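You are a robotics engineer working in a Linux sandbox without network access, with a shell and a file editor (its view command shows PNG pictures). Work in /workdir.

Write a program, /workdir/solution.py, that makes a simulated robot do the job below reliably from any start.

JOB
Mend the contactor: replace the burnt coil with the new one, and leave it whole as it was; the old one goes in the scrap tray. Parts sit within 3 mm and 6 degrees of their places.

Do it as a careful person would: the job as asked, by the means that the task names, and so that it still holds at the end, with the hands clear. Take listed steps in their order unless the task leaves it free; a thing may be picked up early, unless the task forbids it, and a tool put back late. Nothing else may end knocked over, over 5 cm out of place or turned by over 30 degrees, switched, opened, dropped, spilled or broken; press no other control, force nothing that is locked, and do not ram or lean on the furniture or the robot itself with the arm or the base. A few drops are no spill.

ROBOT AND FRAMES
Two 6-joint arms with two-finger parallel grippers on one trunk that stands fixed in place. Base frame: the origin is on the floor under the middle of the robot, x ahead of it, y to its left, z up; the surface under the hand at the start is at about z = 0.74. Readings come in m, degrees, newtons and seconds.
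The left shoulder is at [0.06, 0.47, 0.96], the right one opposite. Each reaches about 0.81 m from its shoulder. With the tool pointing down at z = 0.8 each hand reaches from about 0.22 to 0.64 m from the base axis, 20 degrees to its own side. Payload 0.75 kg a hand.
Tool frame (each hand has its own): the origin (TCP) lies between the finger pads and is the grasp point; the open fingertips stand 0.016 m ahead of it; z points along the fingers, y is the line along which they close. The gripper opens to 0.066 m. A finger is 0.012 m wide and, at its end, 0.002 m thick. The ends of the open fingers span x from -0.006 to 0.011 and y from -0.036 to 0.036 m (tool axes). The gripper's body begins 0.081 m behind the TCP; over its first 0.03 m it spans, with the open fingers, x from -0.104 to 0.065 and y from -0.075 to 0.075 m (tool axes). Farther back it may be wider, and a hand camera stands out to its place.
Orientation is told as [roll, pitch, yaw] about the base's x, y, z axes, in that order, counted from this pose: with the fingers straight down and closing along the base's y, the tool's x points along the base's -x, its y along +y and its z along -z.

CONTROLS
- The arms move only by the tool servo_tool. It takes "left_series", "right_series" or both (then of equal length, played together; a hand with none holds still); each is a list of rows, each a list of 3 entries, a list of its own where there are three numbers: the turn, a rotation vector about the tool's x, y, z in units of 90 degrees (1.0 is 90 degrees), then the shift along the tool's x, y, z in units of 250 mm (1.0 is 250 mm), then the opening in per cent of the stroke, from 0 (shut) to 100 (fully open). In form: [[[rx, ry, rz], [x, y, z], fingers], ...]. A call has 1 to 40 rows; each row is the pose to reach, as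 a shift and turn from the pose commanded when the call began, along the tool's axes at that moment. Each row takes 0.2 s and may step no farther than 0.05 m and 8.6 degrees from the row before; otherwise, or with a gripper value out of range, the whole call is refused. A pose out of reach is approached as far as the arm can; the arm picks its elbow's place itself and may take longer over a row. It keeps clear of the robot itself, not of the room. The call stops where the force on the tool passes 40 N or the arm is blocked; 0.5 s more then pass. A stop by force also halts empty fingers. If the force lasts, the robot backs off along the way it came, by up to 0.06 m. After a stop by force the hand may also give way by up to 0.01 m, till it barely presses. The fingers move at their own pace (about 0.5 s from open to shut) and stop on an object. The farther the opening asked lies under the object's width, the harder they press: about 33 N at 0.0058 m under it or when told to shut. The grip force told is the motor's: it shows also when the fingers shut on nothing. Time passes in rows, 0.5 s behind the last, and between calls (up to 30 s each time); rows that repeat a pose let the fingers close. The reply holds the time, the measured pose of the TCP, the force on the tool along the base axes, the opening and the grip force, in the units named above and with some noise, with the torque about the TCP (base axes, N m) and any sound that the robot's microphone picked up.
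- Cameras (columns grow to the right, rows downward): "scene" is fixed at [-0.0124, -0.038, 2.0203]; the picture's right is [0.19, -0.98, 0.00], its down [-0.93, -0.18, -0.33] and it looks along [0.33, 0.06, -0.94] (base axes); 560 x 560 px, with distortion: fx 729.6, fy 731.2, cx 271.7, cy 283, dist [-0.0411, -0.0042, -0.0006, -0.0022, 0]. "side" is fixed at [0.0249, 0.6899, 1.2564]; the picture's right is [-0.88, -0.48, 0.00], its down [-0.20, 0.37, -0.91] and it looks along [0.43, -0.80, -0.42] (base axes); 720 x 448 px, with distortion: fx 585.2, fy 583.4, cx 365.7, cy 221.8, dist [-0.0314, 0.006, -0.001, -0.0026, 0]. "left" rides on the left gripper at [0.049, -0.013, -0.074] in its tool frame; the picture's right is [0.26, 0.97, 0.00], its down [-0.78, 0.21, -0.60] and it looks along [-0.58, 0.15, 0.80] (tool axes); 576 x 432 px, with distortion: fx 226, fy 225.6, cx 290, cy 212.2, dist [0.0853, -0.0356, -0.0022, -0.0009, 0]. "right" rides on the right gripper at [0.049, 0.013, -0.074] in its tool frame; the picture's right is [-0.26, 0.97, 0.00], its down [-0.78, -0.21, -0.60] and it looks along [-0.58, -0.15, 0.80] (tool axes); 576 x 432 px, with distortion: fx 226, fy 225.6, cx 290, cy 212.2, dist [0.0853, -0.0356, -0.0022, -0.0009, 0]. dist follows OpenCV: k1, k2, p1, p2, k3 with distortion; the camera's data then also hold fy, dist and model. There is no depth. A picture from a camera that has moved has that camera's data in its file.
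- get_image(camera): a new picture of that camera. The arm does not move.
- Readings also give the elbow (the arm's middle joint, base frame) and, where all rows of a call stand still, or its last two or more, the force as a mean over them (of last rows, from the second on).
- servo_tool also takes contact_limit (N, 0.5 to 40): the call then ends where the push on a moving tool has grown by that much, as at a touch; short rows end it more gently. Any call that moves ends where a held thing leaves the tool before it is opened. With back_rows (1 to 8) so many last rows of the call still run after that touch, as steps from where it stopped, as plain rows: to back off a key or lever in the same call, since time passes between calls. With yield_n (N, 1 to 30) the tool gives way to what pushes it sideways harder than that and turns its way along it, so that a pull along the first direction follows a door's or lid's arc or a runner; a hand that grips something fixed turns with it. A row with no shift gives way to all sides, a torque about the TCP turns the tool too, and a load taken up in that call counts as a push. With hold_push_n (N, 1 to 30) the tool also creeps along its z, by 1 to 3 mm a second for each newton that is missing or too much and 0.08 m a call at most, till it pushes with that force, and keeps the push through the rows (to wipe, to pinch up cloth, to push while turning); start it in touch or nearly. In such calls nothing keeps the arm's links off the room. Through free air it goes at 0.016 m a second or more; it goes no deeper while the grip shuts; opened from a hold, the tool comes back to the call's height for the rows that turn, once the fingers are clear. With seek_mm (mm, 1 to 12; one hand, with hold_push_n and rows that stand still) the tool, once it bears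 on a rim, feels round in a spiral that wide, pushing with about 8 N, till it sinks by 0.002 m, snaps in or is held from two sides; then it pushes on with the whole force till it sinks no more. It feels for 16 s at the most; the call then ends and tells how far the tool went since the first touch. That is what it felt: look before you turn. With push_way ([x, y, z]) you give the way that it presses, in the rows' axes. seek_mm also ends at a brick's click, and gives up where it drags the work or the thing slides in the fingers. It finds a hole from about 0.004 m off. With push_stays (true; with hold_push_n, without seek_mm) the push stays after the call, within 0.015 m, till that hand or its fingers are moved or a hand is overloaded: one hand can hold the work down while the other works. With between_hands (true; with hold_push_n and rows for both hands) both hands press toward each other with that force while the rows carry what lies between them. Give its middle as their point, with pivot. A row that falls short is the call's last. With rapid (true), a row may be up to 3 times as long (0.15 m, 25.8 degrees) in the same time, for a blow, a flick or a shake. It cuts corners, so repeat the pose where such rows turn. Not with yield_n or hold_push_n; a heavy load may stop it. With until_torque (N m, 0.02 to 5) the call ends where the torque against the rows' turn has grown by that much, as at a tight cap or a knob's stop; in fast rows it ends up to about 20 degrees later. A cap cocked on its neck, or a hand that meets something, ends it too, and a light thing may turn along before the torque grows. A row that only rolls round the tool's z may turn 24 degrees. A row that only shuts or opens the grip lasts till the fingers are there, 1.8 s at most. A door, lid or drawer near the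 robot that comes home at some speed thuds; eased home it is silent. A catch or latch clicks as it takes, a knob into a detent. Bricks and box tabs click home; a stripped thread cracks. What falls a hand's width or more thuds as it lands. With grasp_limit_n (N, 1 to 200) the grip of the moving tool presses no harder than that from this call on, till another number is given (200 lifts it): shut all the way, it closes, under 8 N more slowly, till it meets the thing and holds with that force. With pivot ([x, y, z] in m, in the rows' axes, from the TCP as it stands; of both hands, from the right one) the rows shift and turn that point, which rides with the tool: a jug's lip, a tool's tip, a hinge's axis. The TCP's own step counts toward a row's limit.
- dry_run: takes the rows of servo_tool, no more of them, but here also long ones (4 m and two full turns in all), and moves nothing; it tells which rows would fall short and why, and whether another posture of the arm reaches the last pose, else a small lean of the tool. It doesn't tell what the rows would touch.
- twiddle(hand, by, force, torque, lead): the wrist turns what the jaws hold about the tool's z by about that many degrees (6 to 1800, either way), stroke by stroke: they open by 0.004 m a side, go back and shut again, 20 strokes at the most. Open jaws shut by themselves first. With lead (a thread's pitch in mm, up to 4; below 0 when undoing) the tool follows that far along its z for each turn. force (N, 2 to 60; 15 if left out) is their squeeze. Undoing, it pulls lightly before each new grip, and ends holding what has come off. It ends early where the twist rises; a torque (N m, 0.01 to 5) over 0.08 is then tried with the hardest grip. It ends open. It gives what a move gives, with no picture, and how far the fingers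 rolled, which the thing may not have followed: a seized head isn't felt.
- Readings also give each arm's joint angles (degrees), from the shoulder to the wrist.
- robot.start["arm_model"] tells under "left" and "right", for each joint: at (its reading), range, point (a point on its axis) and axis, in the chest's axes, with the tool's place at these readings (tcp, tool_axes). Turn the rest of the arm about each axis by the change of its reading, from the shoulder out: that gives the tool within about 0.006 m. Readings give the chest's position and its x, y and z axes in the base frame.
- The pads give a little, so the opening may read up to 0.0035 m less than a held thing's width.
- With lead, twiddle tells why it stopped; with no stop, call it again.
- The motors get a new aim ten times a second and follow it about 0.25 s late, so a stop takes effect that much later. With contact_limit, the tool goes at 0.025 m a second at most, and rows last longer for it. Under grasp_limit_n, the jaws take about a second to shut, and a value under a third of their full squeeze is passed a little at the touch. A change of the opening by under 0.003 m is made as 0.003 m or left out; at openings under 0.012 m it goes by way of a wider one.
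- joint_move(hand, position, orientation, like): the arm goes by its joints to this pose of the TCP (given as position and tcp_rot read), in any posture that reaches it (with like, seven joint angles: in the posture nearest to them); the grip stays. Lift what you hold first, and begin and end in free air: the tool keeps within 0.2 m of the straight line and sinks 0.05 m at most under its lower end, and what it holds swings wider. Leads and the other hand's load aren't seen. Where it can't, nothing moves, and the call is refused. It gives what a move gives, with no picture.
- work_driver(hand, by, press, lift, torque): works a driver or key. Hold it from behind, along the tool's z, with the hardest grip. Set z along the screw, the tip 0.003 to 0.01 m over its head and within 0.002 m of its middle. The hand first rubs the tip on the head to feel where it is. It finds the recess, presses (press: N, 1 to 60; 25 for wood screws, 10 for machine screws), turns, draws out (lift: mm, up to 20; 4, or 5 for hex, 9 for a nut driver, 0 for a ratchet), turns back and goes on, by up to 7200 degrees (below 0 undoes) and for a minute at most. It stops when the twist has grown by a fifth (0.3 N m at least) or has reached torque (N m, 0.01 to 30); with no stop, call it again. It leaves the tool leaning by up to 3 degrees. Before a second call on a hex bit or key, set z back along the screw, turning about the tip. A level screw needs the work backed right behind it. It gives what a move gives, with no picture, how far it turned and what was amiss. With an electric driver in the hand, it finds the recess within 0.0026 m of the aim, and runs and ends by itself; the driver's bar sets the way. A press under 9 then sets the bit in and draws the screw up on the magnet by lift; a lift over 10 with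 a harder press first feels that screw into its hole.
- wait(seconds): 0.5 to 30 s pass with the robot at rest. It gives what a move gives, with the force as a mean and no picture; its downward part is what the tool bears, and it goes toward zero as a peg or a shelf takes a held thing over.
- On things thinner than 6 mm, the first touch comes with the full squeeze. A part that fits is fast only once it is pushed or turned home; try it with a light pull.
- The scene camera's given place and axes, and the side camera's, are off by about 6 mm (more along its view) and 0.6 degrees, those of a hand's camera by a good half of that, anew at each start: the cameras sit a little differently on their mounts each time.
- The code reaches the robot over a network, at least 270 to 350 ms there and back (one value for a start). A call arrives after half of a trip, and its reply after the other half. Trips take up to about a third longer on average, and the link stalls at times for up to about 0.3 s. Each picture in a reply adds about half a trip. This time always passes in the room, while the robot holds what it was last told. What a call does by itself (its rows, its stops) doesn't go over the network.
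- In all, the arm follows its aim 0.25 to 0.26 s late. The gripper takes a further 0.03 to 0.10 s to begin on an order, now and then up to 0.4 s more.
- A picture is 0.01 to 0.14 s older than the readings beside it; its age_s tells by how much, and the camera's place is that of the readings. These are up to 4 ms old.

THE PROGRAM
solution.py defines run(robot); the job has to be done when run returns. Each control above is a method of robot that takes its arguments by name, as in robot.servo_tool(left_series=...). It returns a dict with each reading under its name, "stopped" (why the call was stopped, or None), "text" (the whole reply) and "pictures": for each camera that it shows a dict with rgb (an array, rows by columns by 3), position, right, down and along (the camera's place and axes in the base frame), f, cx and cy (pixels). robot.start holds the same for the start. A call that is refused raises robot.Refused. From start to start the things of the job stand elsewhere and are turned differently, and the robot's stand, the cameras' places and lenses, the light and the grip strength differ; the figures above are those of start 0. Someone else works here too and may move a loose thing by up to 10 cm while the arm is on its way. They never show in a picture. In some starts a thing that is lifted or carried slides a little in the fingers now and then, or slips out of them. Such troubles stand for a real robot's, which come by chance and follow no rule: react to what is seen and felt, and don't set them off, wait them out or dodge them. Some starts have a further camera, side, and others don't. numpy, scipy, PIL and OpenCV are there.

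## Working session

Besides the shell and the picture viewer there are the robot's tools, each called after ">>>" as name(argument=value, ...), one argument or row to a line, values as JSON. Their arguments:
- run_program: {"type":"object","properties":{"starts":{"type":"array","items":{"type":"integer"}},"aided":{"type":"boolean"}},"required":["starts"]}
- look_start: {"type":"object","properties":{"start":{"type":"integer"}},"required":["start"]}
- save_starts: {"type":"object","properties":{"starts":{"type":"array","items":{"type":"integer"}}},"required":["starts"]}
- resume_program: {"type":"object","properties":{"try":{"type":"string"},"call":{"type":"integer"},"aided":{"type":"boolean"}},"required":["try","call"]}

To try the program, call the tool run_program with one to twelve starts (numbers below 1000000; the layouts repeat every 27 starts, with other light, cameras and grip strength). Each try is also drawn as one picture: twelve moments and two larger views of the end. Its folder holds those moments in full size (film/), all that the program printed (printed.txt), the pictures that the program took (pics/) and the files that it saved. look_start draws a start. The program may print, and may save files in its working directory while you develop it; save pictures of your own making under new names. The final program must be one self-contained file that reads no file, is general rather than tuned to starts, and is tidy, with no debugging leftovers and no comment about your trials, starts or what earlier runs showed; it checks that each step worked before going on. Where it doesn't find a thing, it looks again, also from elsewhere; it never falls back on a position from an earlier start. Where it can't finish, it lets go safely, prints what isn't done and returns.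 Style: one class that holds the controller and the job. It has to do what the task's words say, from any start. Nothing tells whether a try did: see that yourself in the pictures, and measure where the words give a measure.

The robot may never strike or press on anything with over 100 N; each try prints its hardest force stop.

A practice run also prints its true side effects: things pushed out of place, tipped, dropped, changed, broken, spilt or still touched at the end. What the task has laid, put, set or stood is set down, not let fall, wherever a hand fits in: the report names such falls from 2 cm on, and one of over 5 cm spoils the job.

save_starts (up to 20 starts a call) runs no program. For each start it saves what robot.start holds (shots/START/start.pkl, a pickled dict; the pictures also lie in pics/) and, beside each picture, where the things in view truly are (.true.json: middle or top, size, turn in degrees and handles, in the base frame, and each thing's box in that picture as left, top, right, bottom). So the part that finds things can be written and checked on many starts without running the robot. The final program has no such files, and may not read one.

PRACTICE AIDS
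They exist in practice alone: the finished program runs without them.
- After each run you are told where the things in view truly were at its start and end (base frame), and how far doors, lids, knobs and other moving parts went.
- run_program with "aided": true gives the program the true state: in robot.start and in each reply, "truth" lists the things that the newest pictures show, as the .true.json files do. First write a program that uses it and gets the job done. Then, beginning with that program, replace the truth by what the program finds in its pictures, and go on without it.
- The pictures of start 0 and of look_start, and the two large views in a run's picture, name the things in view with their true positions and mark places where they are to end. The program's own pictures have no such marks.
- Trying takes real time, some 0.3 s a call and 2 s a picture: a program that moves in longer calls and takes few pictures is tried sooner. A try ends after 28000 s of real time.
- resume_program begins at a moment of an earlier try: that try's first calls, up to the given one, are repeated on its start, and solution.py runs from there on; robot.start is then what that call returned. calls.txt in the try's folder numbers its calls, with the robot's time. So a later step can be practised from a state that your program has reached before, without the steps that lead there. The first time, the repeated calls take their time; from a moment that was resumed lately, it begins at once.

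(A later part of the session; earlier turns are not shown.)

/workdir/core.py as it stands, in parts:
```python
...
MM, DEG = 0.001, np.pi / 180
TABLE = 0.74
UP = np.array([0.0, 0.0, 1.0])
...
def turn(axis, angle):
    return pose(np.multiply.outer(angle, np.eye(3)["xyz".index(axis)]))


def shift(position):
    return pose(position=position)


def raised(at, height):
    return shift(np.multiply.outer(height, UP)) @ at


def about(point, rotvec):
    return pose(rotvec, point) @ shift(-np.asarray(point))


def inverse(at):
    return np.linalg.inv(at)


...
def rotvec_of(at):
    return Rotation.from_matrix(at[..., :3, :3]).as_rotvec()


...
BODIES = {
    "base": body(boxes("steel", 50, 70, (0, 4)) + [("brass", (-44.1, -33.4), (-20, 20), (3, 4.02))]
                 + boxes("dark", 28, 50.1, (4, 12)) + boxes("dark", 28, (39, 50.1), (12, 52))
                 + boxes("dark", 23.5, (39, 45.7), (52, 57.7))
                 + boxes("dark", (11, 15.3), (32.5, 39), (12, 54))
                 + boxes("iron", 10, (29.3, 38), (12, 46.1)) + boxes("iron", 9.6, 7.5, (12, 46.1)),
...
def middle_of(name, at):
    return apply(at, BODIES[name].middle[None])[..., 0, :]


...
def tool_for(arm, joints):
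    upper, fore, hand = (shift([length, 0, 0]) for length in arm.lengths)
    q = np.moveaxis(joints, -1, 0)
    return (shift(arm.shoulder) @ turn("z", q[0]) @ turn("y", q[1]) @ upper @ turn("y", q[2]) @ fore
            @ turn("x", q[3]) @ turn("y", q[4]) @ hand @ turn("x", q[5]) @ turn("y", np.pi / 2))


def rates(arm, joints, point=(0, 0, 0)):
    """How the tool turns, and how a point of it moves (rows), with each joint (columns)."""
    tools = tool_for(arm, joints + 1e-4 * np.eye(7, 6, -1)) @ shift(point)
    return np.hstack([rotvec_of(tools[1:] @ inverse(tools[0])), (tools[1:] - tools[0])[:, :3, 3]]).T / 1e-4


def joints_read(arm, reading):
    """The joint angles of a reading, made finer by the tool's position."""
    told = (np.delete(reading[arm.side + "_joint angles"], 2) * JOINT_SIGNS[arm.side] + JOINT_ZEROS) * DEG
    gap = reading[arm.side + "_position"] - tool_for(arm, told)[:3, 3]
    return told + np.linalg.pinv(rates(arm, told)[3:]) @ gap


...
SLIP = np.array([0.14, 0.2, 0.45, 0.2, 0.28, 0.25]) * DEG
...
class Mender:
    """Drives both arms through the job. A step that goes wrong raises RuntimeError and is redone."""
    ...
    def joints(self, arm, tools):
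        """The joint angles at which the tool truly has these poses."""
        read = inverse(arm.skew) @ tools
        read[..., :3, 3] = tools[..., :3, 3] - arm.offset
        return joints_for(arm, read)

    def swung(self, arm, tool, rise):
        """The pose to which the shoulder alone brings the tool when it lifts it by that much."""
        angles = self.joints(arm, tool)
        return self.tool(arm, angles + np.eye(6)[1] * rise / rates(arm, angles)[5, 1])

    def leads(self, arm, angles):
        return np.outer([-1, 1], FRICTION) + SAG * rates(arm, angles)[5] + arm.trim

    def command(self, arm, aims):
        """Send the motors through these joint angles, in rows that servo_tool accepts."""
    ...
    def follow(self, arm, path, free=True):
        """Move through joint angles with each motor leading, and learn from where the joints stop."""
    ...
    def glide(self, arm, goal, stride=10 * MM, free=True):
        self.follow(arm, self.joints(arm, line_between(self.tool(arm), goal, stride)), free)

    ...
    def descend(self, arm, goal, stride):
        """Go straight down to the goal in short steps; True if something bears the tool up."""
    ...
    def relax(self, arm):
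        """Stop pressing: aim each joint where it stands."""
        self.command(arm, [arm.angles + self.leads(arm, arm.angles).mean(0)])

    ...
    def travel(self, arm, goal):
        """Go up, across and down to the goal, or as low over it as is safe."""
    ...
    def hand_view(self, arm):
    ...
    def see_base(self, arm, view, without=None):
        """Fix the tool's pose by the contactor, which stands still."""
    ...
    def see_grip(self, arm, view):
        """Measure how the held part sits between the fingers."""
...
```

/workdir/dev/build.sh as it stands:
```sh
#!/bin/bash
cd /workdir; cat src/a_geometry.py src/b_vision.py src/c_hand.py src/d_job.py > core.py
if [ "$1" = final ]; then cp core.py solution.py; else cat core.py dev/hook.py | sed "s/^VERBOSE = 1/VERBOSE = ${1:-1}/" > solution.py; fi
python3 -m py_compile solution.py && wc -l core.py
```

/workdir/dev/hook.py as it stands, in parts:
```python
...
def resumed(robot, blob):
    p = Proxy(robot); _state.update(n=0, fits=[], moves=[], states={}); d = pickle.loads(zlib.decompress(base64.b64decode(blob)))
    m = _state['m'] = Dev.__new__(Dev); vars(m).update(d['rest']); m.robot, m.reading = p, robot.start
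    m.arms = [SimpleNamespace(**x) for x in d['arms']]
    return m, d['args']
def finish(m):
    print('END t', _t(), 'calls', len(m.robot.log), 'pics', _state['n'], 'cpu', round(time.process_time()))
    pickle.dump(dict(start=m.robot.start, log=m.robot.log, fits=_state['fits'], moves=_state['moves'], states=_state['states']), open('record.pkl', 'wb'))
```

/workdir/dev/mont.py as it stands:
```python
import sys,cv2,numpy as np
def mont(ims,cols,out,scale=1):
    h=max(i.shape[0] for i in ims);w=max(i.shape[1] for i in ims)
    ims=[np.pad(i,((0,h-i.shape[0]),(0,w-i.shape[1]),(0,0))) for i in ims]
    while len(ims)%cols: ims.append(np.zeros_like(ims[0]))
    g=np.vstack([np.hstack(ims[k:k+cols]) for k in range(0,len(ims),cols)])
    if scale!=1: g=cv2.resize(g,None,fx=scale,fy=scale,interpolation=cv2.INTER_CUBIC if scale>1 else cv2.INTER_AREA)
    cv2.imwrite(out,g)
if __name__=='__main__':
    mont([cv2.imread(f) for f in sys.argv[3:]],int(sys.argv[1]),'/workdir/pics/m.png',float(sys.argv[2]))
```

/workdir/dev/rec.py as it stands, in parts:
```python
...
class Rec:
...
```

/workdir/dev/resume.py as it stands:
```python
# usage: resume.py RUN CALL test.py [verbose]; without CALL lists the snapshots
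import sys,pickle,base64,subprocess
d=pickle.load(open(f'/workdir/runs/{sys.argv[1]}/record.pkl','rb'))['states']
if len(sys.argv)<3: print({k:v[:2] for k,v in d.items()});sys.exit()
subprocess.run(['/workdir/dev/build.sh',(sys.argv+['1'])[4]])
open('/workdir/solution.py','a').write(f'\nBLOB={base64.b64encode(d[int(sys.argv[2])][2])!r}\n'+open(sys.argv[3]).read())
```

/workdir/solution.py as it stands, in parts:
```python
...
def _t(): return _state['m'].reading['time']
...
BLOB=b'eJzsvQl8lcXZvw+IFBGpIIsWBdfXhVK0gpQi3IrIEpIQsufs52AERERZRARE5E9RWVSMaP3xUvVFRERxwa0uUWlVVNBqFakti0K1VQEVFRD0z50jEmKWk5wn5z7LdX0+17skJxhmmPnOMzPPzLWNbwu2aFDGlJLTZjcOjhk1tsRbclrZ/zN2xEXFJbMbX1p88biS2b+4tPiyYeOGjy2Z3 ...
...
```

View /workdir/pics/m.png

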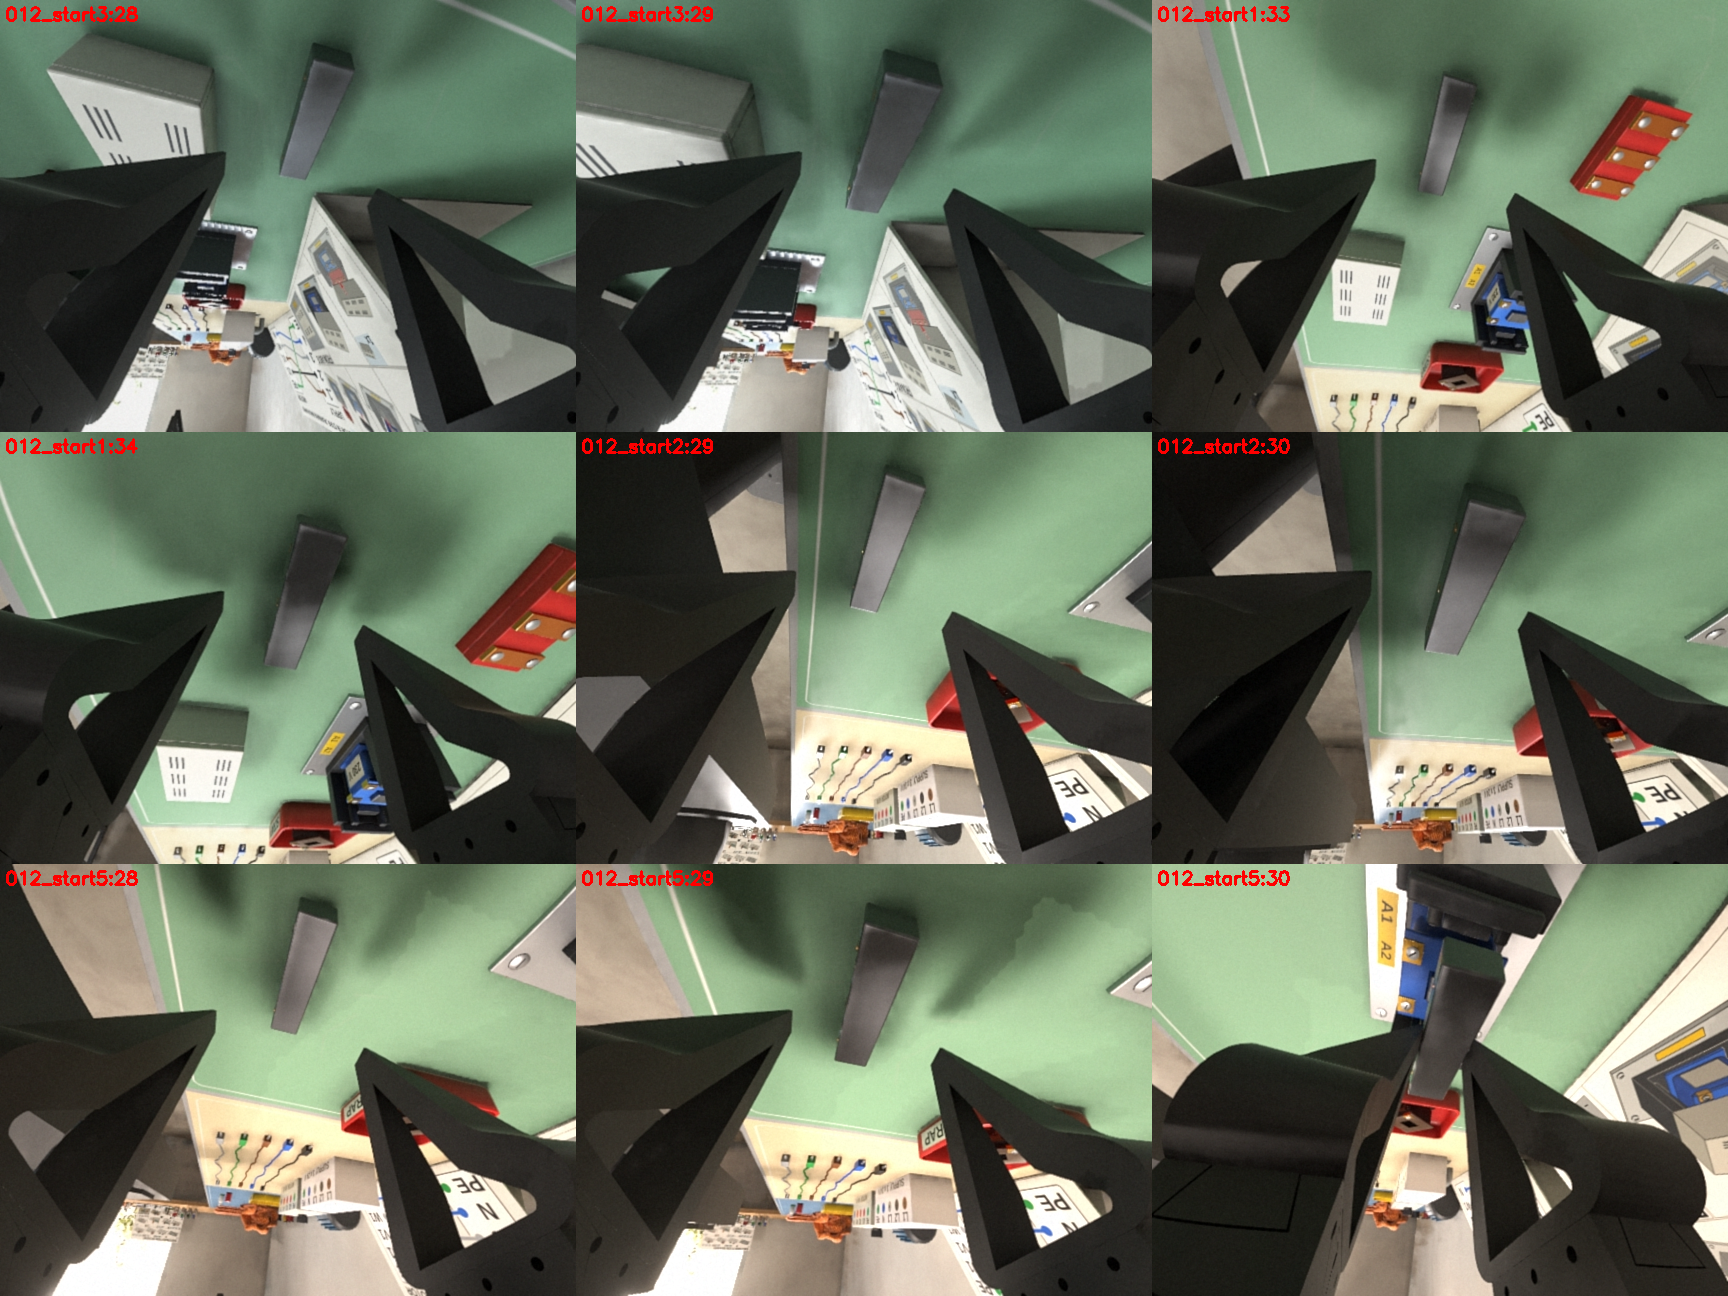

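```bash
cd /workdir && cat > dev/t14.py <<'E'
def run(robot):
    m, args = resumed(robot, BLOB); arm = m.arms[args[1] == 'right']; seat = args[2]; name = arm.holds; shape = BODIES[name]
    def where(): d = inverse(seat) @ m.tool(arm) @ arm.grip; return f'{d[:3,3]*1000} {rotvec_of(d)/DEG} F={m.reading[arm.side+"_wrist_force"]}'
    def approach(goal, rows, least, rise=10 * MM, gain=1.0):
        q = m.joints(arm, goal); d = m.joints(arm, raised(goal, rise)) - q
        d = np.where(d < 0, -1, 1) * np.maximum(np.abs(d), least * SLIP)
        down, up = m.leads(arm, q); back, come = np.where(d > 0, up, down), np.where(d > 0, down, up)
        m.command(arm, [q + d + back] * 2 + [q + d * k + come for k in np.linspace(1, 0, rows + 1)[1:]])
        miss = arm.angles - q
        arm.trim -= gain * miss
        return miss, (m.tool(arm) - goal)[:3, 3]
    try:
        m.travel(arm, seat @ inverse(arm.grip))
        v = m.hand_view(arm); m.see_grip(arm, v); m.see_base(arm, v)
        for rows, least, off in ((1, 3, (0, 0)), (3, 3, (2, 1)), (3, 5, (-1, 2)), (6, 5, (0, -2)), (2, 2, (1, 1))):
            goal = raised(seat @ shift([off[0] * MM, off[1] * MM, 0]), shape.rim - shape.seat + 8 * MM) @ inverse(arm.grip)
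            for k in range(6):
                miss, e = approach(goal, rows, least, gain=0.8 if k < 3 else 0)
                print(rows, least, k, 'miss', miss / DEG, 'e', e * 1000, 't', round(_t(), 1))
        for off in ((0, 0), (0, 2.5), (0, -2.5), (2.3, 0), (-2.3, 0), (1.8, 1.8), (-1.8, -1.8)):
            at = seat @ shift([off[0] * MM, off[1] * MM, 0])
            for k in range(2):
                v = m.hand_view(arm); m.see_grip(arm, v); m.see_base(arm, v)
                approach(raised(at, shape.rim - shape.seat + 4 * MM) @ inverse(arm.grip), 3, 3, gain=.6)
            print('OFF', off, 'start', where(), 't', _t())
            tool = at @ inverse(arm.grip)
            m.follow(arm, [m.joints(arm, m.swung(arm, m.tool(arm), -8 * MM))], free=False)
            print('   entered', where())
            for radius in (1.5, 2.5, 3):
                height = m.tool(arm)[2, 3] - tool[2, 3]
                if height < 2.5 * MM: break
                turns = np.arange(1, 13) * np.pi / 6
                ring = shift(np.stack([np.cos(turns) * radius * MM, np.sin(turns) * radius * MM, 0 * turns + height - 4 * MM], 1)) @ tool
                m.follow(arm, m.joints(arm, ring), free=False)
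                print('   ring', radius, where())
                m.descend(arm, raised(tool, -8 * MM), 4.5 * MM)
                print('   down', where())
            m.relax(arm)
            v = m.hand_view(arm); m.see_base(arm, v, without=name); print('   base seen', where()); m.see_grip(arm, v); print('   seen', where())
            m.glide(arm, raised(m.tool(arm), 22 * MM), 6 * MM)
    except Exception: print(traceback.format_exc())
    finish(m)
E
python3 dev/resume.py 012_start3 176 dev/t14.py 1
```

```text
1129 core.py
```

>>> resume_program(
  try="012_start3",
  call=176,
)

```text
start 3: the program ran to its end; ended at 486 s after 131 calls; force stops 0; side effects: ct armature is still touched; picture: runs/014_start3/film.png
truly, at the start (base frame, m): new coil middle [0.299, -0.109, 0.755], turned -146.0 degrees; arc cover middle [0.35, -0.005, 0.809], turned -90.0 degrees; burnt coil middle [0.35, -0.005, 0.767], turned -90.0 degrees; scrap tray top [0.355, -0.22, 0.744], turned -90.0 degrees; scrap tray middle [0.355, -0.22, 0.755], turned -90.0 degrees; blue plug middle [0.275, -0.421, 0.746], turned -90.0 degrees; black plug middle [0.315, -0.433, 0.746], turned -90.0 degrees; brown plug middle [0.235, -0.421, 0.746], turned -90.0 degrees; green plug middle [0.195, -0.433, 0.746], turned -90.0 degrees; leaflet middle [0.572, -0.047, 0.873], turned -79.0 degrees; wiring chart middle [0.649, -0.52, 0.873], turned -90.0 degrees
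truly, at the end (base frame, m): new coil middle [0.351, -0.004, 0.767], turned -90.0 degrees; iron armature middle [0.352, -0.006, 0.816], turned -90.0 degrees; contact carrier middle [0.246, 0.077, 0.75], turned -88.0 degrees; arc cover middle [0.329, 0.171, 0.757], turned -89.0 degrees; burnt coil middle [0.356, -0.218, 0.759], turned -135.0 degrees; scrap tray top [0.356, -0.219, 0.744], turned -90.0 degrees; leaflet middle [0.572, -0.047, 0.873], turned -79.0 degrees; scrap tray middle [0.356, -0.219, 0.755], turned -90.0 degrees; black plug middle [0.315, -0.433, 0.746], turned -90.0 degrees; blue plug middle [0.275, -0.421, 0.746], turned -90.0 degrees; brown plug middle [0.235, -0.421, 0.746], turned -90.0 degrees; green plug middle [0.195, -0.433, 0.746], turned -90.0 degrees; wiring chart middle [0.649, -0.52, 0.873], turned -90.0 degrees
4  0.12] F=[10.0, -13.3, 0.5]
   fit p15 ['armature'] s=0.70 n=122 u=1.0 d=[ 0.32  0.09 -1.41] r=[ 0.61 -0.11  0.14]
   seen [-0.05  0.63  1.57] [-0.27  0.52  0.26] F=[10.0, -13.3, 0.5]
   fit p16 ['armature'] s=0.77 n=152 u=0.3 d=[-0.03 -0.21  0.14] r=[ 0.68 -0.   -0.1 ]
   fit p16 ['base', 'new coil'] s=0.83 n=626 u=0.3 d=[ 0.14 -0.24 -0.41] r=[0.01 0.05 0.06]
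   fit p17 ['armature'] s=0.81 n=152 u=0.1 d=[-0.   -0.1   0.04] r=[ 0.16 -0.07  0.  ]
   fit p17 ['base', 'new coil'] s=0.82 n=622 u=0.3 d=[-0.09  0.13  0.44] r=[-0.04  0.06  0.  ]
OFF (1.8, 1.8) start [ 1.48  1.01 16.15] [ 0.06  0.12 -0.19] F=[2.4, -1.4, 3.8] t 451.5
   entered [-0.39  1.82 10.83] [ 0.54  0.32 -0.39] F=[-1.6, 3.3, 6.4]
   ring 1.5 [0.06 1.45 4.24] [0.39 0.23 0.2 ] F=[-14.1, 14.3, 2.3]
  t=459 descend touch=True e=[-1.35 -1.41  9.56] F=[-11.1, 8.2, 14.9]
   down [0.43 0.51 1.54] [ 0.29 -0.01 -0.03] F=[-11.1, 8.2, 14.9]
   fit p18 ['base', 'new coil'] s=0.76 n=603 u=0.7 d=[ 0.   -0.37 -0.04] r=[-0.28 -0.19 -0.19]
   base seen [0.23 0.41 1.68] [0.62 0.08 0.16] F=[0.2, -0.1, -2.8]
   fit p18 ['armature'] s=0.70 n=122 u=0.6 d=[ 0.06  0.09 -0.52] r=[-0.8  -0.01  0.28]
   seen [0.3  0.39 1.17] [-0.17  0.09  0.44] F=[0.2, -0.1, -2.8]
   fit p19 ['armature'] s=0.72 n=152 u=0.4 d=[-0.06 -0.08  0.33] r=[ 0.66  0.03 -0.13]
   fit p19 ['base', 'new coil'] s=0.85 n=681 u=0.6 d=[-0.45  0.17 -0.17] r=[0.3  0.12 0.2 ]
   fit p20 ['armature'] s=0.84 n=152 u=0.1 d=[-0.02 -0.07  0.05] r=[0.19 0.   0.02]
   fit p20 ['base', 'new coil'] s=0.84 n=665 u=0.4 d=[0.54 0.12 0.18] r=[ 0.09 -0.09 -0.03]
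OFF (-1.8, -1.8) start [-1.97 -1.12 15.27] [-0.15 -0.07  0.06] F=[1.5, 0.4, 2.6] t 468.9
   entered [-2.95  0.04 10.95] [ 0.24  0.17 -0.06] F=[-3.6, 8.0, 5.0]
   ring 1.5 [1.56 0.04 9.97] [-0.13 -0.14 -0.24] F=[-10.7, 14.7, 4.6]
  t=475 descend touch=True e=[ 3.59  1.54 18.06] F=[-6.2, 15.9, 12.7]
   down [ 1.64 -0.52 10.1 ] [-0.54  0.51  0.34] F=[-6.2, 15.9, 12.7]
   ring 2.5 [0.19 0.54 3.45] [0.35 0.41 0.55] F=[10.5, -16.9, -7.9]
  t=482 descend touch=True e=[2.19 1.64 8.86] F=[-10.2, 19.6, 16.7]
   down [ 0.35 -0.26  0.88] [-0.17  0.22  0.3 ] F=[-10.2, 19.6, 16.7]
   fit p21 ['base', 'new coil'] s=0.74 n=604 u=0.6 d=[-0.27  0.19 -0.14] r=[-0.23 -0.14 -0.18]
   base seen [ 0.28 -0.34  1.2 ] [0.27 0.32 0.47] F=[0.4, 1.2, -2.5]
   fit p21 ['armature'] s=0.72 n=122 u=0.6 d=[0.16 0.72 0.15] r=[-0.5  -0.05  0.23]
   seen [0.45 0.3  1.35] [-0.23  0.28  0.7 ] F=[0.4, 1.2, -2.5]
END t 485.7 calls 131 pics 22 cpu 15
```

```bash
cd /workdir && grep -v "   fit" runs/014_start3/printed.txt | cut -c1-170
```

```text
1 3 0 miss [ 0.17  0.66 -0.65 -0.93  0.52  1.09] e [-0.2  -1.2  -2.74] t 274.8
1 3 1 miss [-0.21 -0.33  0.37  0.06 -0.34 -0.11] e [-1.61 -0.6   1.36] t 276.7
1 3 2 miss [ 0.02 -0.02 -0.    0.07  0.14 -0.31] e [-0.    0.5   0.06] t 278.5
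1 3 3 miss [-0.1  -0.03  0.4  -0.04 -0.35  0.29] e [-1.3   0.5  -1.64] t 280.4
1 3 4 miss [-0.22  0.36 -0.58  0.28  0.26 -0.31] e [-0.51 -2.1  -0.64] t 282.2
1 3 5 miss [-0.09  0.24 -0.02 -0.04 -0.16 -0.01] e [-0.7  -0.5  -2.04] t 284.1
3 3 0 miss [-0.1   0.21 -0.05  0.06 -0.38  0.09] e [ 0.01 -1.13 -1.44] t 286.1
3 3 1 miss [ 0.12  0.38 -0.46 -0.03  0.42 -0.01] e [ 1.01  0.07 -1.44] t 288.2
3 3 2 miss [-0.02  0.01  0.09  0.16 -0.15 -0.01] e [ 0.21  0.27 -0.54] t 290.2
3 3 3 miss [-0.13 -0.22  0.3  -0.14 -0.23 -0.01] e [-1.49 -0.43  0.76] t 292.3
3 3 4 miss [ 0.05 -0.4   0.44 -0.65 -0.18  0.49] e [-1.19  0.17  1.86] t 294.4
3 3 5 miss [-0.08 -0.29  0.29 -0.03 -0.25 -0.01] e [-0.69 -0.23  1.46] t 296.4
3 5 0 miss [-0.05 -0.31  0.29 -0.22  0.09  0.13] e [-1.58  0.41  1.36] t 298.5
3 5 1 miss [ 0.15  0.15 -0.06 -0.22 -0.13  0.13] e [ 1.22  0.11 -0.84] t 300.6
3 5 2 miss [-0.17 -0.47  0.29  0.28  0.18 -0.27] e [-1.68  0.51  2.56] t 302.6
3 5 3 miss [-0.01  0.09  0.12 -0.04 -0.35  0.13] e [ 0.22 -0.19 -1.14] t 304.7
3 5 4 miss [ 0.01  0.17 -0.01  0.07 -0.2  -0.07] e [ 0.52  0.01 -1.44] t 306.7
3 5 5 miss [ 0.    0.13  0.1   0.07 -0.41  0.03] e [ 0.62 -0.09 -1.44] t 308.8
6 5 0 miss [-0.03  0.14  0.13 -0.05 -0.48  0.04] e [ 0.17 -0.5  -1.54] t 311.4
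6 5 1 miss [-0.04 -0.02  0.12  0.05 -0.09  0.04] e [-0.43  0.2  -0.44] t 314.1
6 5 2 miss [-0.08 -0.01  0.06 -0.06 -0.17 -0.06] e [-0.53 -0.6  -0.04] t 316.9
6 5 3 miss [ 0.09  0.25 -0.62  0.15  0.58 -0.06] e [ 1.37 -0.4   0.46] t 319.5
6 5 4 miss [ 0.09 -0.05 -0.2  -0.04  0.4   0.14] e [0.47 0.3  1.26] t 322.2
6 5 5 miss [ 0.05 -0.16  0.21 -0.06  0.01  0.14] e [-0.23  0.9   0.36] t 324.9
2 2 0 miss [ 0.14  0.12 -0.38 -0.16  0.46  0.18] e [ 0.91 -0.02  0.56] t 326.7
2 2 1 miss [-0.07 -0.07  0.33  0.06 -0.21 -0.02] e [-0.99  0.69 -1.04] t 328.6
2 2 2 miss [-0.06 -0.26  0.31  0.34 -0.13 -0.42] e [-0.29  0.89  0.76] t 330.4
2 2 3 miss [-0.02 -0.08  0.14 -0.15 -0.2   0.08] e [-0.29 -0.31  0.26] t 332.3
2 2 4 miss [ 0.06  0.35 -0.72 -0.16  0.43 -0.02] e [ 1.11 -1.72  0.36] t 334.1
2 2 5 miss [-0.12  0.22 -0.54 -0.06  0.41 -0.02] e [-0.59 -1.92  0.56] t 336.0
OFF (0, 0) start [-0.7 -0.8 15.6] [-0.16  0.14 -0.3 ] F=[1.9, -3.6, 4.0] t 342.3
   entered [-2.16  1.73  7.16] [ 0.62  0.61 -0.28] F=[-0.2, 2.8, 3.9]
   ring 1.5 [-0.04  0.38  1.96] [0.58 0.59 0.09] F=[-14.8, 19.6, 3.6]
  t=350 descend touch=True e=[0.29 0.26 8.49] F=[-8.4, 13.5, 15.0]
   down [-0.04  0.46  0.46] [0.52 0.83 0.02] F=[-8.4, 13.5, 15.0]
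   base seen [0.17 0.13 1.42] [0.87 0.65 0.29] F=[-3.5, 6.4, -2.8]
   seen [0.27 0.29 1.33] [-0.31  0.57  0.61] F=[-3.5, 6.4, -2.8]
OFF (0, 2.5) start [-0.45  2.97 14.65] [ 0.01 -0.1  -0.2 ] F=[0.9, -0.8, 2.6] t 359.6
   entered [-1.19  3.14 12.04] [ 0.17  0.01 -0.15] F=[-4.2, 6.6, 6.2]
   ring 1.5 [0.14 1.62 6.24] [0.16 0.2  0.18] F=[-10.2, 9.6, 1.7]
  t=368 descend touch=True e=[ 0.32 -1.24  9.25] F=[-7.2, 6.3, 12.9]
   down [0.13 1.25 1.26] [-0.03  0.44  0.02] F=[-7.2, 6.3, 12.9]
   base seen [0.15 0.32 2.  ] [0.03 0.66 0.27] F=[-1.5, -0.4, -5.7]
   seen [0.22 0.64 1.73] [-0.37  0.58  0.53] F=[-1.5, -0.4, -5.7]
OFF (0, -2.5) start [ 0.11 -2.68 16.31] [ 0.13  0.06 -0.11] F=[1.0, 0.0, 3.1] t 378.1
   entered [-0.63 -2.6  12.8 ] [ 0.31  0.18 -0.05] F=[-8.0, 14.2, 4.9]
   ring 1.5 [ 0.83 -3.78 11.93] [-0.35 -0.53 -0.06] F=[-9.4, 10.1, 4.2]
  t=384 descend touch=True e=[ 1.44 -1.13 19.81] F=[-9.3, 10.9, 5.5]
   down [ 1.57 -3.77 11.83] [-0.29 -0.37 -0.06] F=[-9.3, 10.9, 5.5]
   ring 2.5 [ 3.37 -1.48 11.31] [ 0.   -0.29 -0.1 ] F=[-3.6, 4.8, -7.1]
  t=390 descend touch=True e=[ 3.14 -0.53 18.11] F=[-5.7, 10.4, 8.7]
   down [ 2.99 -3.37 10.16] [-0.75  0.39  0.11] F=[-5.7, 10.4, 8.7]
   ring 3 [ 4.47 -4.02  9.93] [-0.34 -0.36  0.06] F=[10.3, -16.3, -4.4]
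  t=395 descend touch=True e=[ 1.84 -1.33 17.71] F=[-6.0, 7.6, 6.9]
   down [ 1.6  -4.16  9.77] [-0.77  0.58 -0.02] F=[-6.0, 7.6, 6.9]
   base seen [ 1.79 -4.26 10.34] [-0.87  0.78 -0.09] F=[-1.3, 0.2, -2.5]
  t=396 p9 grip moved [ 0.23 -0.06 -0.72] [-0.08 -3.89  0.25]
   seen [ 1.75 -3.78 10.93] [-4.77  0.65 -0.27] F=[-1.3, 0.2, -2.5]
OFF (2.3, 0) start [ 2.68  0.64 16.14] [ 0.03  0.06 -0.19] F=[2.2, -2.6, 4.5] t 405.4
   entered [ 0.8   1.29 11.03] [ 0.36  0.27 -0.29] F=[-5.8, 8.6, 4.9]
   ring 1.5 [-0.13  0.53  5.72] [0.68 0.61 0.04] F=[-3.2, -2.3, -9.6]
  t=413 descend touch=True e=[-1.7  -0.17  9.65] F=[-11.0, 13.5, 13.1]
   down [0.43 0.17 1.61] [ 0.81  0.45 -0.03] F=[-11.0, 13.5, 13.1]
   base seen [-0.01  0.56  1.86] [ 0.92  0.79 -0.11] F=[-8.7, 9.6, -3.0]
  t=414 p12 grip moved [ 1.19 -0.04 -1.11] [-0.06  0.14 -0.25]
   seen [-0.03  2.01  2.6 ] [1.07 0.8  0.15] F=[-8.7, 9.6, -3.0]
  t=420 p14 grip moved [ 0.44 -0.23 -1.72] [0.06 1.87 0.1 ]
OFF (-2.3, 0) start [-2.52 -0.76 16.06] [-0.22 -0.25  0.12] F=[1.8, -2.2, 4.4] t 422.7
   entered [-3.49  0.39 12.15] [ 0.15 -0.06 -0.11] F=[-4.7, 10.2, 4.6]
   ring 1.5 [-0.82  1.87  8.55] [ 0.2   0.08 -0.12] F=[-0.3, -1.5, -10.4]
  t=430 descend touch=True e=[ 2.29  1.52 12.36] F=[-6.8, 15.6, 14.0]
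   down [-0.23  1.39  4.38] [-0.27  0.7   0.13] F=[-6.8, 15.6, 14.0]
   ring 2.5 [-0.5   0.98  3.36] [-0.03  0.03  0.26] F=[8.8, -13.9, -5.2]
  t=436 descend touch=True e=[ 2.29  1.12 11.16] F=[-4.5, 8.7, 12.9]
   down [-0.18  0.88  3.19] [-0.55  0.55  0.17] F=[-4.5, 8.7, 12.9]
   ring 3 [-0.53  0.96  3.05] [ 0.19  0.09 -0.08] F=[7.9, -12.7, -0.7]
  t=442 descend touch=True e=[ 2.09  1.22 10.76] F=[2.6, 0.4, 15.0]
   down [-0.45  0.94  2.8 ] [-0.69  0.72 -0.  ] F=[2.6, 0.4, 15.0]
   base seen [-0.38  0.46  2.99] [-0.88  0.64  0.12] F=[10.0, -13.3, 0.5]
   seen [-0.05  0.63  1.57] [-0.27  0.52  0.26] F=[10.0, -13.3, 0.5]
OFF (1.8, 1.8) start [ 1.48  1.01 16.15] [ 0.06  0.12 -0.19] F=[2.4, -1.4, 3.8] t 451.5
   entered [-0.39  1.82 10.83] [ 0.54  0.32 -0.39] F=[-1.6, 3.3, 6.4]
   ring 1.5 [0.06 1.45 4.24] [0.39 0.23 0.2 ] F=[-14.1, 14.3, 2.3]
  t=459 descend touch=True e=[-1.35 -1.41  9.56] F=[-11.1, 8.2, 14.9]
   down [0.43 0.51 1.54] [ 0.29 -0.01 -0.03] F=[-11.1, 8.2, 14.9]
   base seen [0.23 0.41 1.68] [0.62 0.08 0.16] F=[0.2, -0.1, -2.8]
   seen [0.3  0.39 1.17] [-0.17  0.09  0.44] F=[0.2, -0.1, -2.8]
OFF (-1.8, -1.8) start [-1.97 -1.12 15.27] [-0.15 -0.07  0.06] F=[1.5, 0.4, 2.6] t 468.9
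   entered [-2.95  0.04 10.95] [ 0.24  0.17 -0.06] F=[-3.6, 8.0, 5.0]
   ring 1.5 [1.56 0.04 9.97] [-0.13 -0.14 -0.24] F=[-10.7, 14.7, 4.6]
  t=475 descend touch=True e=[ 3.59  1.54 18.06] F=[-6.2, 15.9, 12.7]
   down [ 1.64 -0.52 10.1 ] [-0.54  0.51  0.34] F=[-6.2, 15.9, 12.7]
   ring 2.5 [0.19 0.54 3.45] [0.35 0.41 0.55] F=[10.5, -16.9, -7.9]
  t=482 descend touch=True e=[2.19 1.64 8.86] F=[-10.2, 19.6, 16.7]
   down [ 0.35 -0.26  0.88] [-0.17  0.22  0.3 ] F=[-10.2, 19.6, 16.7]
   base seen [ 0.28 -0.34  1.2 ] [0.27 0.32 0.47] F=[0.4, 1.2, -2.5]
   seen [0.45 0.3  1.35] [-0.23  0.28  0.7 ] F=[0.4, 1.2, -2.5]
END t 485.7 calls 131 pics 22 cpu 15
```

```bash
cd /workdir && for r in runs/012_start? runs/011_start? runs/010_start4; do echo $r; grep "fit p[0-9]* \['armature'\]" $r/printed.txt | head -6 | cut -c1-150; done
```

```text
runs/012_start1
   fit p11 ['armature'] s=0.73 n=163 u=0.7 d=[-0.09 -0.1   1.  ] r=[0.97 0.2  0.04]
   fit p12 ['armature'] s=0.83 n=240 u=1.1 d=[ 3.86 -1.68 -0.53] r=[ 0.16 -2.52 -0.19]
   fit p33 ['armature'] s=0.80 n=213 u=1.5 d=[ 2.69 -4.4  -6.09] r=[-1.57 -2.26 -0.42]
   fit p34 ['armature'] s=0.61 n=255 u=1.7 d=[3.22 0.3  2.66] r=[-0.28 -1.54 -0.38]
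   fit p35 ['armature'] s=0.62 n=174 u=1.9 d=[0.88 1.5  2.27] r=[ 0.48 -0.08 -0.24]
   fit p36 ['armature'] s=0.63 n=180 u=0.9 d=[-0.02  0.49  1.43] r=[1.48 0.   0.03]
runs/012_start2
   fit p11 ['armature'] s=0.74 n=162 u=1.2 d=[ 0.32 -1.09  0.02] r=[ 1.1  -0.1   0.48]
   fit p12 ['armature'] s=0.86 n=259 u=1.4 d=[ 2.67 -2.59  0.18] r=[ 2.8  -0.77 -0.64]
   fit p29 ['armature'] s=0.84 n=244 u=1.9 d=[ 1.94 -1.28 -3.61] r=[-1.27 -4.05 -0.94]
   fit p30 ['armature'] s=0.55 n=264 u=1.6 d=[ 5.11 -0.68  3.1 ] r=[ 0.26 -0.18  0.01]
   fit p31 ['armature'] s=0.83 n=265 u=1.1 d=[-0.56  0.14  0.09] r=[ 0.03 -0.68  0.51]
   fit p32 ['armature'] s=0.59 n=171 u=1.1 d=[-0.01  1.63  1.25] r=[ 0.83 -0.16 -0.24]
runs/012_start3
   fit p11 ['armature'] s=0.60 n=157 u=0.6 d=[0.08 0.75 0.46] r=[ 1.13  0.13 -0.03]
   fit p12 ['armature'] s=0.84 n=258 u=1.4 d=[ 3.23 -3.   -1.45] r=[ 0.77 -3.27  0.91]
   fit p28 ['armature'] s=0.72 n=236 u=1.1 d=[-1.75  0.96  1.19] r=[ 0.57  0.93 -0.56]
   fit p29 ['armature'] s=0.63 n=256 u=1.5 d=[0.4  1.13 1.92] r=[0.65 1.13 0.57]
   fit p30 ['armature'] s=0.84 n=152 u=1.0 d=[-0.51  0.65 -0.07] r=[-0.49  0.06  0.28]
   fit p31 ['armature'] s=0.75 n=152 u=0.2 d=[-0.01  0.06  0.1 ] r=[0.07 0.05 0.09]
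runs/012_start5
   fit p11 ['armature'] s=0.71 n=163 u=0.7 d=[-0.34  0.54 -0.49] r=[ 0.35 -0.01 -0.2 ]
   fit p12 ['armature'] s=0.81 n=258 u=1.1 d=[ 3.5  -5.03 -0.24] r=[-0.47 -1.49  1.11]
   fit p28 ['armature'] s=0.82 n=237 u=0.9 d=[ 2.41 -1.37  2.75] r=[-0.28 -1.73 -0.03]
   fit p29 ['armature'] s=0.76 n=256 u=0.4 d=[-1.03  1.31 -0.45] r=[ 0.06  0.08 -0.06]
   fit p30 ['armature'] s=0.67 n=161 u=0.6 d=[-0.24  0.16  0.46] r=[-0.57  0.23 -0.07]
   fit p31 ['armature'] s=0.67 n=161 u=0.3 d=[-0.01 -0.14  0.03] r=[ 0.14  0.18 -0.03]
runs/011_start0
runs/011_start4
runs/010_start4
```

```bash
cd /workdir && cat > dev/k1.py <<'E'
exec(open('/workdir/dev/rec.py').read())
import zlib
class R0: pass
allrows=[]
for run in sys.argv[1:]:
    R=Rec(run); r=R0(); r.start=R.start; m=Mender(r)
    last=pickle.loads(zlib.decompress(R.states[max(R.states)][2])) if R.states else None
    rows={'left':[],'right':[]}
    for f in R.fits:
        if not f['found'] or f['found']['score']<.6: continue
        name,kw,o=R.log[R.calls[f['pic']]]
        side=kw['camera']
        if side=='scene': continue
        arm=m.arms[side=='right']; 
        j=R.calls[f['pic']]
        while R.log[j][0]=='get_image': j-=1
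        rd=R.log[j][2]; q=joints_read(arm,rd); T=tool_for(arm,q)
        n=list(f['found']['poses'])[0]; seen=f['found']['poses'][n]; g=f['guesses'][0][n]
        mount=last['arms'][side=='right']['mount'] if last else None
        if mount is None: continue
        held=rd[side+'_grip_width']<.06
        if n=='base': cam=g@inverse(seen)@f['camera']
        elif n!='armature' and (not held or n=='tray') and abs(g[2,3]-TABLE)<.006:
            up=g[:3,:3].T@UP; c=about(f['camera'][:3,3],np.cross(seen[:3,:3]@up,UP)); cam=shift((middle_of(n,g)-middle_of(n,c@seen))*UP)@c@f['camera']
        else: continue
        true=cam@inverse(mount)
        rows[side].append((n,q,rotvec_of(true@inverse(T)),(true-T)[:3,3],f['pic'],held))
    for side,rs in rows.items():
        if len(rs)<4: continue
        arm=m.arms[side=='right']
        J=[rates(arm,x[1]) for x in rs]
        b=[i for i,x in enumerate(rs) if x[0]=='base']
        print(run,side,len(rs))
        # predict loose from the last base fix
        for i,x in enumerate(rs):
            prev=[k for k in b if k<i]
            if x[0]=='base' or not prev: continue
            k=prev[-1]; d=np.linalg.pinv(J[k][:3])@rs[k][2]
            az=turn('z',x[1][0]-rs[k][1][0])[:3,:3]
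            tl=(tool_for(arm,x[1])@inverse(tool_for(arm,rs[k][1])))[:3,:3]
            print(f'  p{x[4]:3d} {x[0]:10s} dq={np.round((x[1]-rs[k][1])/DEG)} const={(x[2]-rs[k][2])[:2]/DEG} joint={(x[2]-J[i][:3]@d)[:2]/DEG} az={(x[2]-az@rs[k][2])[:2]/DEG} tool={(x[2]-tl@rs[k][2])[:2]/DEG} z={(x[3]-rs[k][3])[2]*1000:.1f} zj={((x[3]-rs[k][3])-(J[i]-J[k])[3:]@d)[2]*1000:.1f}')
E
python3 dev/k1.py 012_start3 012_start5 2>&1 | cut -c1-200
```

```text
012_start3 left 46
  p  4 cover      dq=[ 13. -18.  42.  -6. -22.  19.] const=[-0.57 -0.99] joint=[-0.39 -0.82] az=[-0.18 -1.01] tool=[-0.57 -0.98] z=-0.6 zj=-2.2
  p  8 carrier    dq=[ -6. -18.  34.   1. -16.  -7.] const=[-0.58  0.13] joint=[-0.85  0.31] az=[-0.75  0.12] tool=[-0.54  0.15] z=-0.8 zj=-1.1
  p127 carrier    dq=[ -6. -18.  42.  -2. -23.  -3.] const=[-0.23  0.68] joint=[-0.51  0.92] az=[-0.4  0.7] tool=[-0.2   0.67] z=-2.4 zj=-3.3
  p128 carrier    dq=[ -7. -13.  41.  -1. -29.  -5.] const=[-0.12  0.86] joint=[-0.45  1.18] az=[-0.32  0.88] tool=[-0.07  0.85] z=-1.6 zj=-2.4
  p129 carrier    dq=[ -6. -20.  42.  -0. -22.  -6.] const=[-0.09  0.94] joint=[-0.36  1.18] az=[-0.26  0.96] tool=[-0.03  0.94] z=-1.7 zj=-2.6
  p130 carrier    dq=[ -7. -13.  41.  -1. -28.  -5.] const=[-0.12  0.99] joint=[-0.45  1.3 ] az=[-0.31  1.01] tool=[-0.07  0.99] z=-1.3 zj=-2.2
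  p131 carrier    dq=[ -6. -19.  42.  -0. -23.  -6.] const=[-0.14  1.03] joint=[-0.42  1.27] az=[-0.32  1.05] tool=[-0.09  1.03] z=-1.4 zj=-2.2
  p132 carrier    dq=[ -7. -14.  41.  -1. -28.  -5.] const=[0.03 1.17] joint=[-0.3   1.49] az=[-0.17  1.2 ] tool=[0.08 1.17] z=-1.4 zj=-2.3
  p133 carrier    dq=[ -6. -20.  42.  -0. -23.  -6.] const=[-0.13  1.23] joint=[-0.41  1.48] az=[-0.31  1.25] tool=[-0.08  1.23] z=-1.6 zj=-2.4
  p134 carrier    dq=[ -7. -14.  41.  -1. -28.  -5.] const=[0.01 0.97] joint=[-0.32  1.28] az=[-0.18  0.99] tool=[0.06 0.96] z=-1.6 zj=-2.4
  p135 carrier    dq=[ -6. -19.  42.  -1. -23.  -5.] const=[0.04 0.9 ] joint=[-0.24  1.15] az=[-0.13  0.92] tool=[0.09 0.9 ] z=-1.3 zj=-2.2
  p136 carrier    dq=[ -7. -14.  41.  -1. -28.  -4.] const=[-0.    1.17] joint=[-0.33  1.48] az=[-0.2   1.19] tool=[0.04 1.16] z=-1.4 zj=-2.3
  p137 carrier    dq=[ -6. -19.  43.  -1. -23.  -5.] const=[0.22 1.25] joint=[-0.06  1.51] az=[0.05 1.28] tool=[0.27 1.26] z=-1.1 zj=-2.0
  p138 carrier    dq=[ -7. -14.  42.  -1. -29.  -5.] const=[0.06 1.15] joint=[-0.26  1.47] az=[-0.13  1.17] tool=[0.11 1.14] z=-1.5 zj=-2.3
  p139 carrier    dq=[ -6. -19.  42.  -1. -23.  -5.] const=[-0.07  1.  ] joint=[-0.35  1.25] az=[-0.24  1.02] tool=[-0.04  1.  ] z=-2.0 zj=-2.9
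  p140 carrier    dq=[ -7. -14.  41.  -1. -28.  -5.] const=[0.02 1.  ] joint=[-0.31  1.32] az=[-0.18  1.03] tool=[0.07 1.  ] z=-1.5 zj=-2.3
  p141 carrier    dq=[ -6. -19.  42.  -0. -22.  -5.] const=[0.03 1.05] joint=[-0.26  1.3 ] az=[-0.15  1.07] tool=[0.06 1.05] z=-1.4 zj=-2.3
  p142 carrier    dq=[ -7. -14.  41.  -1. -28.  -5.] const=[0.   1.32] joint=[-0.32  1.63] az=[-0.19  1.34] tool=[0.05 1.31] z=-1.6 zj=-2.4
012_start3 right 82
  p 15 tray       dq=[-15. -21.  46.  -8. -27.  35.] const=[0.93 0.63] joint=[ 0.91 -0.02] az=[0.84 0.21] tool=[ 0.26 -0.5 ] z=-1.7 zj=-3.8
  p 16 burnt coil dq=[-15. -25.  45.  -9. -24.  35.] const=[0.5  0.38] joint=[ 0.57 -0.2 ] az=[ 0.41 -0.03] tool=[-0.05 -0.66] z=-1.2 zj=-2.8
  p 17 new coil   dq=[  4. -19.  30. -19.  -7.  73.] const=[ 0.05 -0.01] joint=[ 0.36 -0.11] az=[0.05 0.11] tool=[-1.1  -1.45] z=0.2 zj=-1.6
  p 18 new coil   dq=[  4. -15.  30. -19. -12.  72.] const=[-0.04 -0.18] joint=[ 0.24 -0.3 ] az=[-0.04 -0.08] tool=[-1.21 -1.57] z=-0.1 zj=-2.0
012_start5 left 69
  p  4 cover      dq=[ 19.  -9.  26.  -7. -12.  25.] const=[-0.85 -1.52] joint=[-0.47 -0.66] az=[-0.05 -0.83] tool=[-0.88 -1.51] z=-1.3 zj=-2.3
  p  8 carrier    dq=[ 13. -26.  56. -16. -24.  31.] const=[ 0.43 -0.49] joint=[0.17 0.56] az=[0.99 0.05] tool=[ 0.43 -0.48] z=-1.4 zj=-1.3
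  p 16 burnt coil dq=[-17. -17.  33.   1. -19. -15.] const=[0.37 0.07] joint=[-0.66  0.08] az=[-0.51 -0.3 ] tool=[0.37 0.02] z=-0.1 zj=0.8
  p 21 new coil   dq=[-0. -6.  8.  1. 24. 79.] const=[-0.77  0.78] joint=[-1.08  1.02] az=[-0.78  0.77] tool=[-4.89  1.62] z=0.5 zj=-0.9
  p 22 new coil   dq=[-1. -4. 11.  2. 19. 78.] const=[-0.99  0.67] joint=[-1.42  1.  ] az=[-1.05  0.64] tool=[-5.1  1.6] z=1.3 zj=0.2
  p 57 carrier    dq=[ 17. -30.  64. -22. -31.  38.] const=[ 0.53 -0.63] joint=[0.39 0.51] az=[1.29 0.04] tool=[ 0.51 -0.71] z=-1.8 zj=-3.4
  p 58 carrier    dq=[ 15. -24.  64. -27. -35.  42.] const=[ 0.08 -0.58] joint=[-0.3   0.64] az=[0.78 0.02] tool=[ 0.06 -0.65] z=-1.5 zj=-3.0
  p 60 carrier    dq=[  18.  -17.   41.  -12.   -3. -104.] const=[-1.24 -0.04] joint=[-1.13  1.  ] az=[-0.43  0.7 ] tool=[-2.88  5.51] z=-0.6 zj=-3.2
  p 61 carrier    dq=[  17.  -13.   43.  -12.  -10. -103.] const=[-1.2   0.03] joint=[-1.34  1.13] az=[-0.46  0.69] tool=[-2.73  5.61] z=-0.7 zj=-3.0
  p 71 cover      dq=[ 20. -13.  31.  -1. -12. 203.] const=[ 0.   -1.48] joint=[ 0.31 -0.21] az=[ 0.83 -0.44] tool=[-4.9   3.28] z=-4.0 zj=-3.5
  p 72 cover      dq=[ 19.  -9.  28.  -2. -12. 203.] const=[ 0.07 -1.56] joint=[ 0.28 -0.31] az=[ 0.87 -0.58] tool=[-4.88  3.2 ] z=-3.6 zj=-3.2
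012_start5 right 4
```

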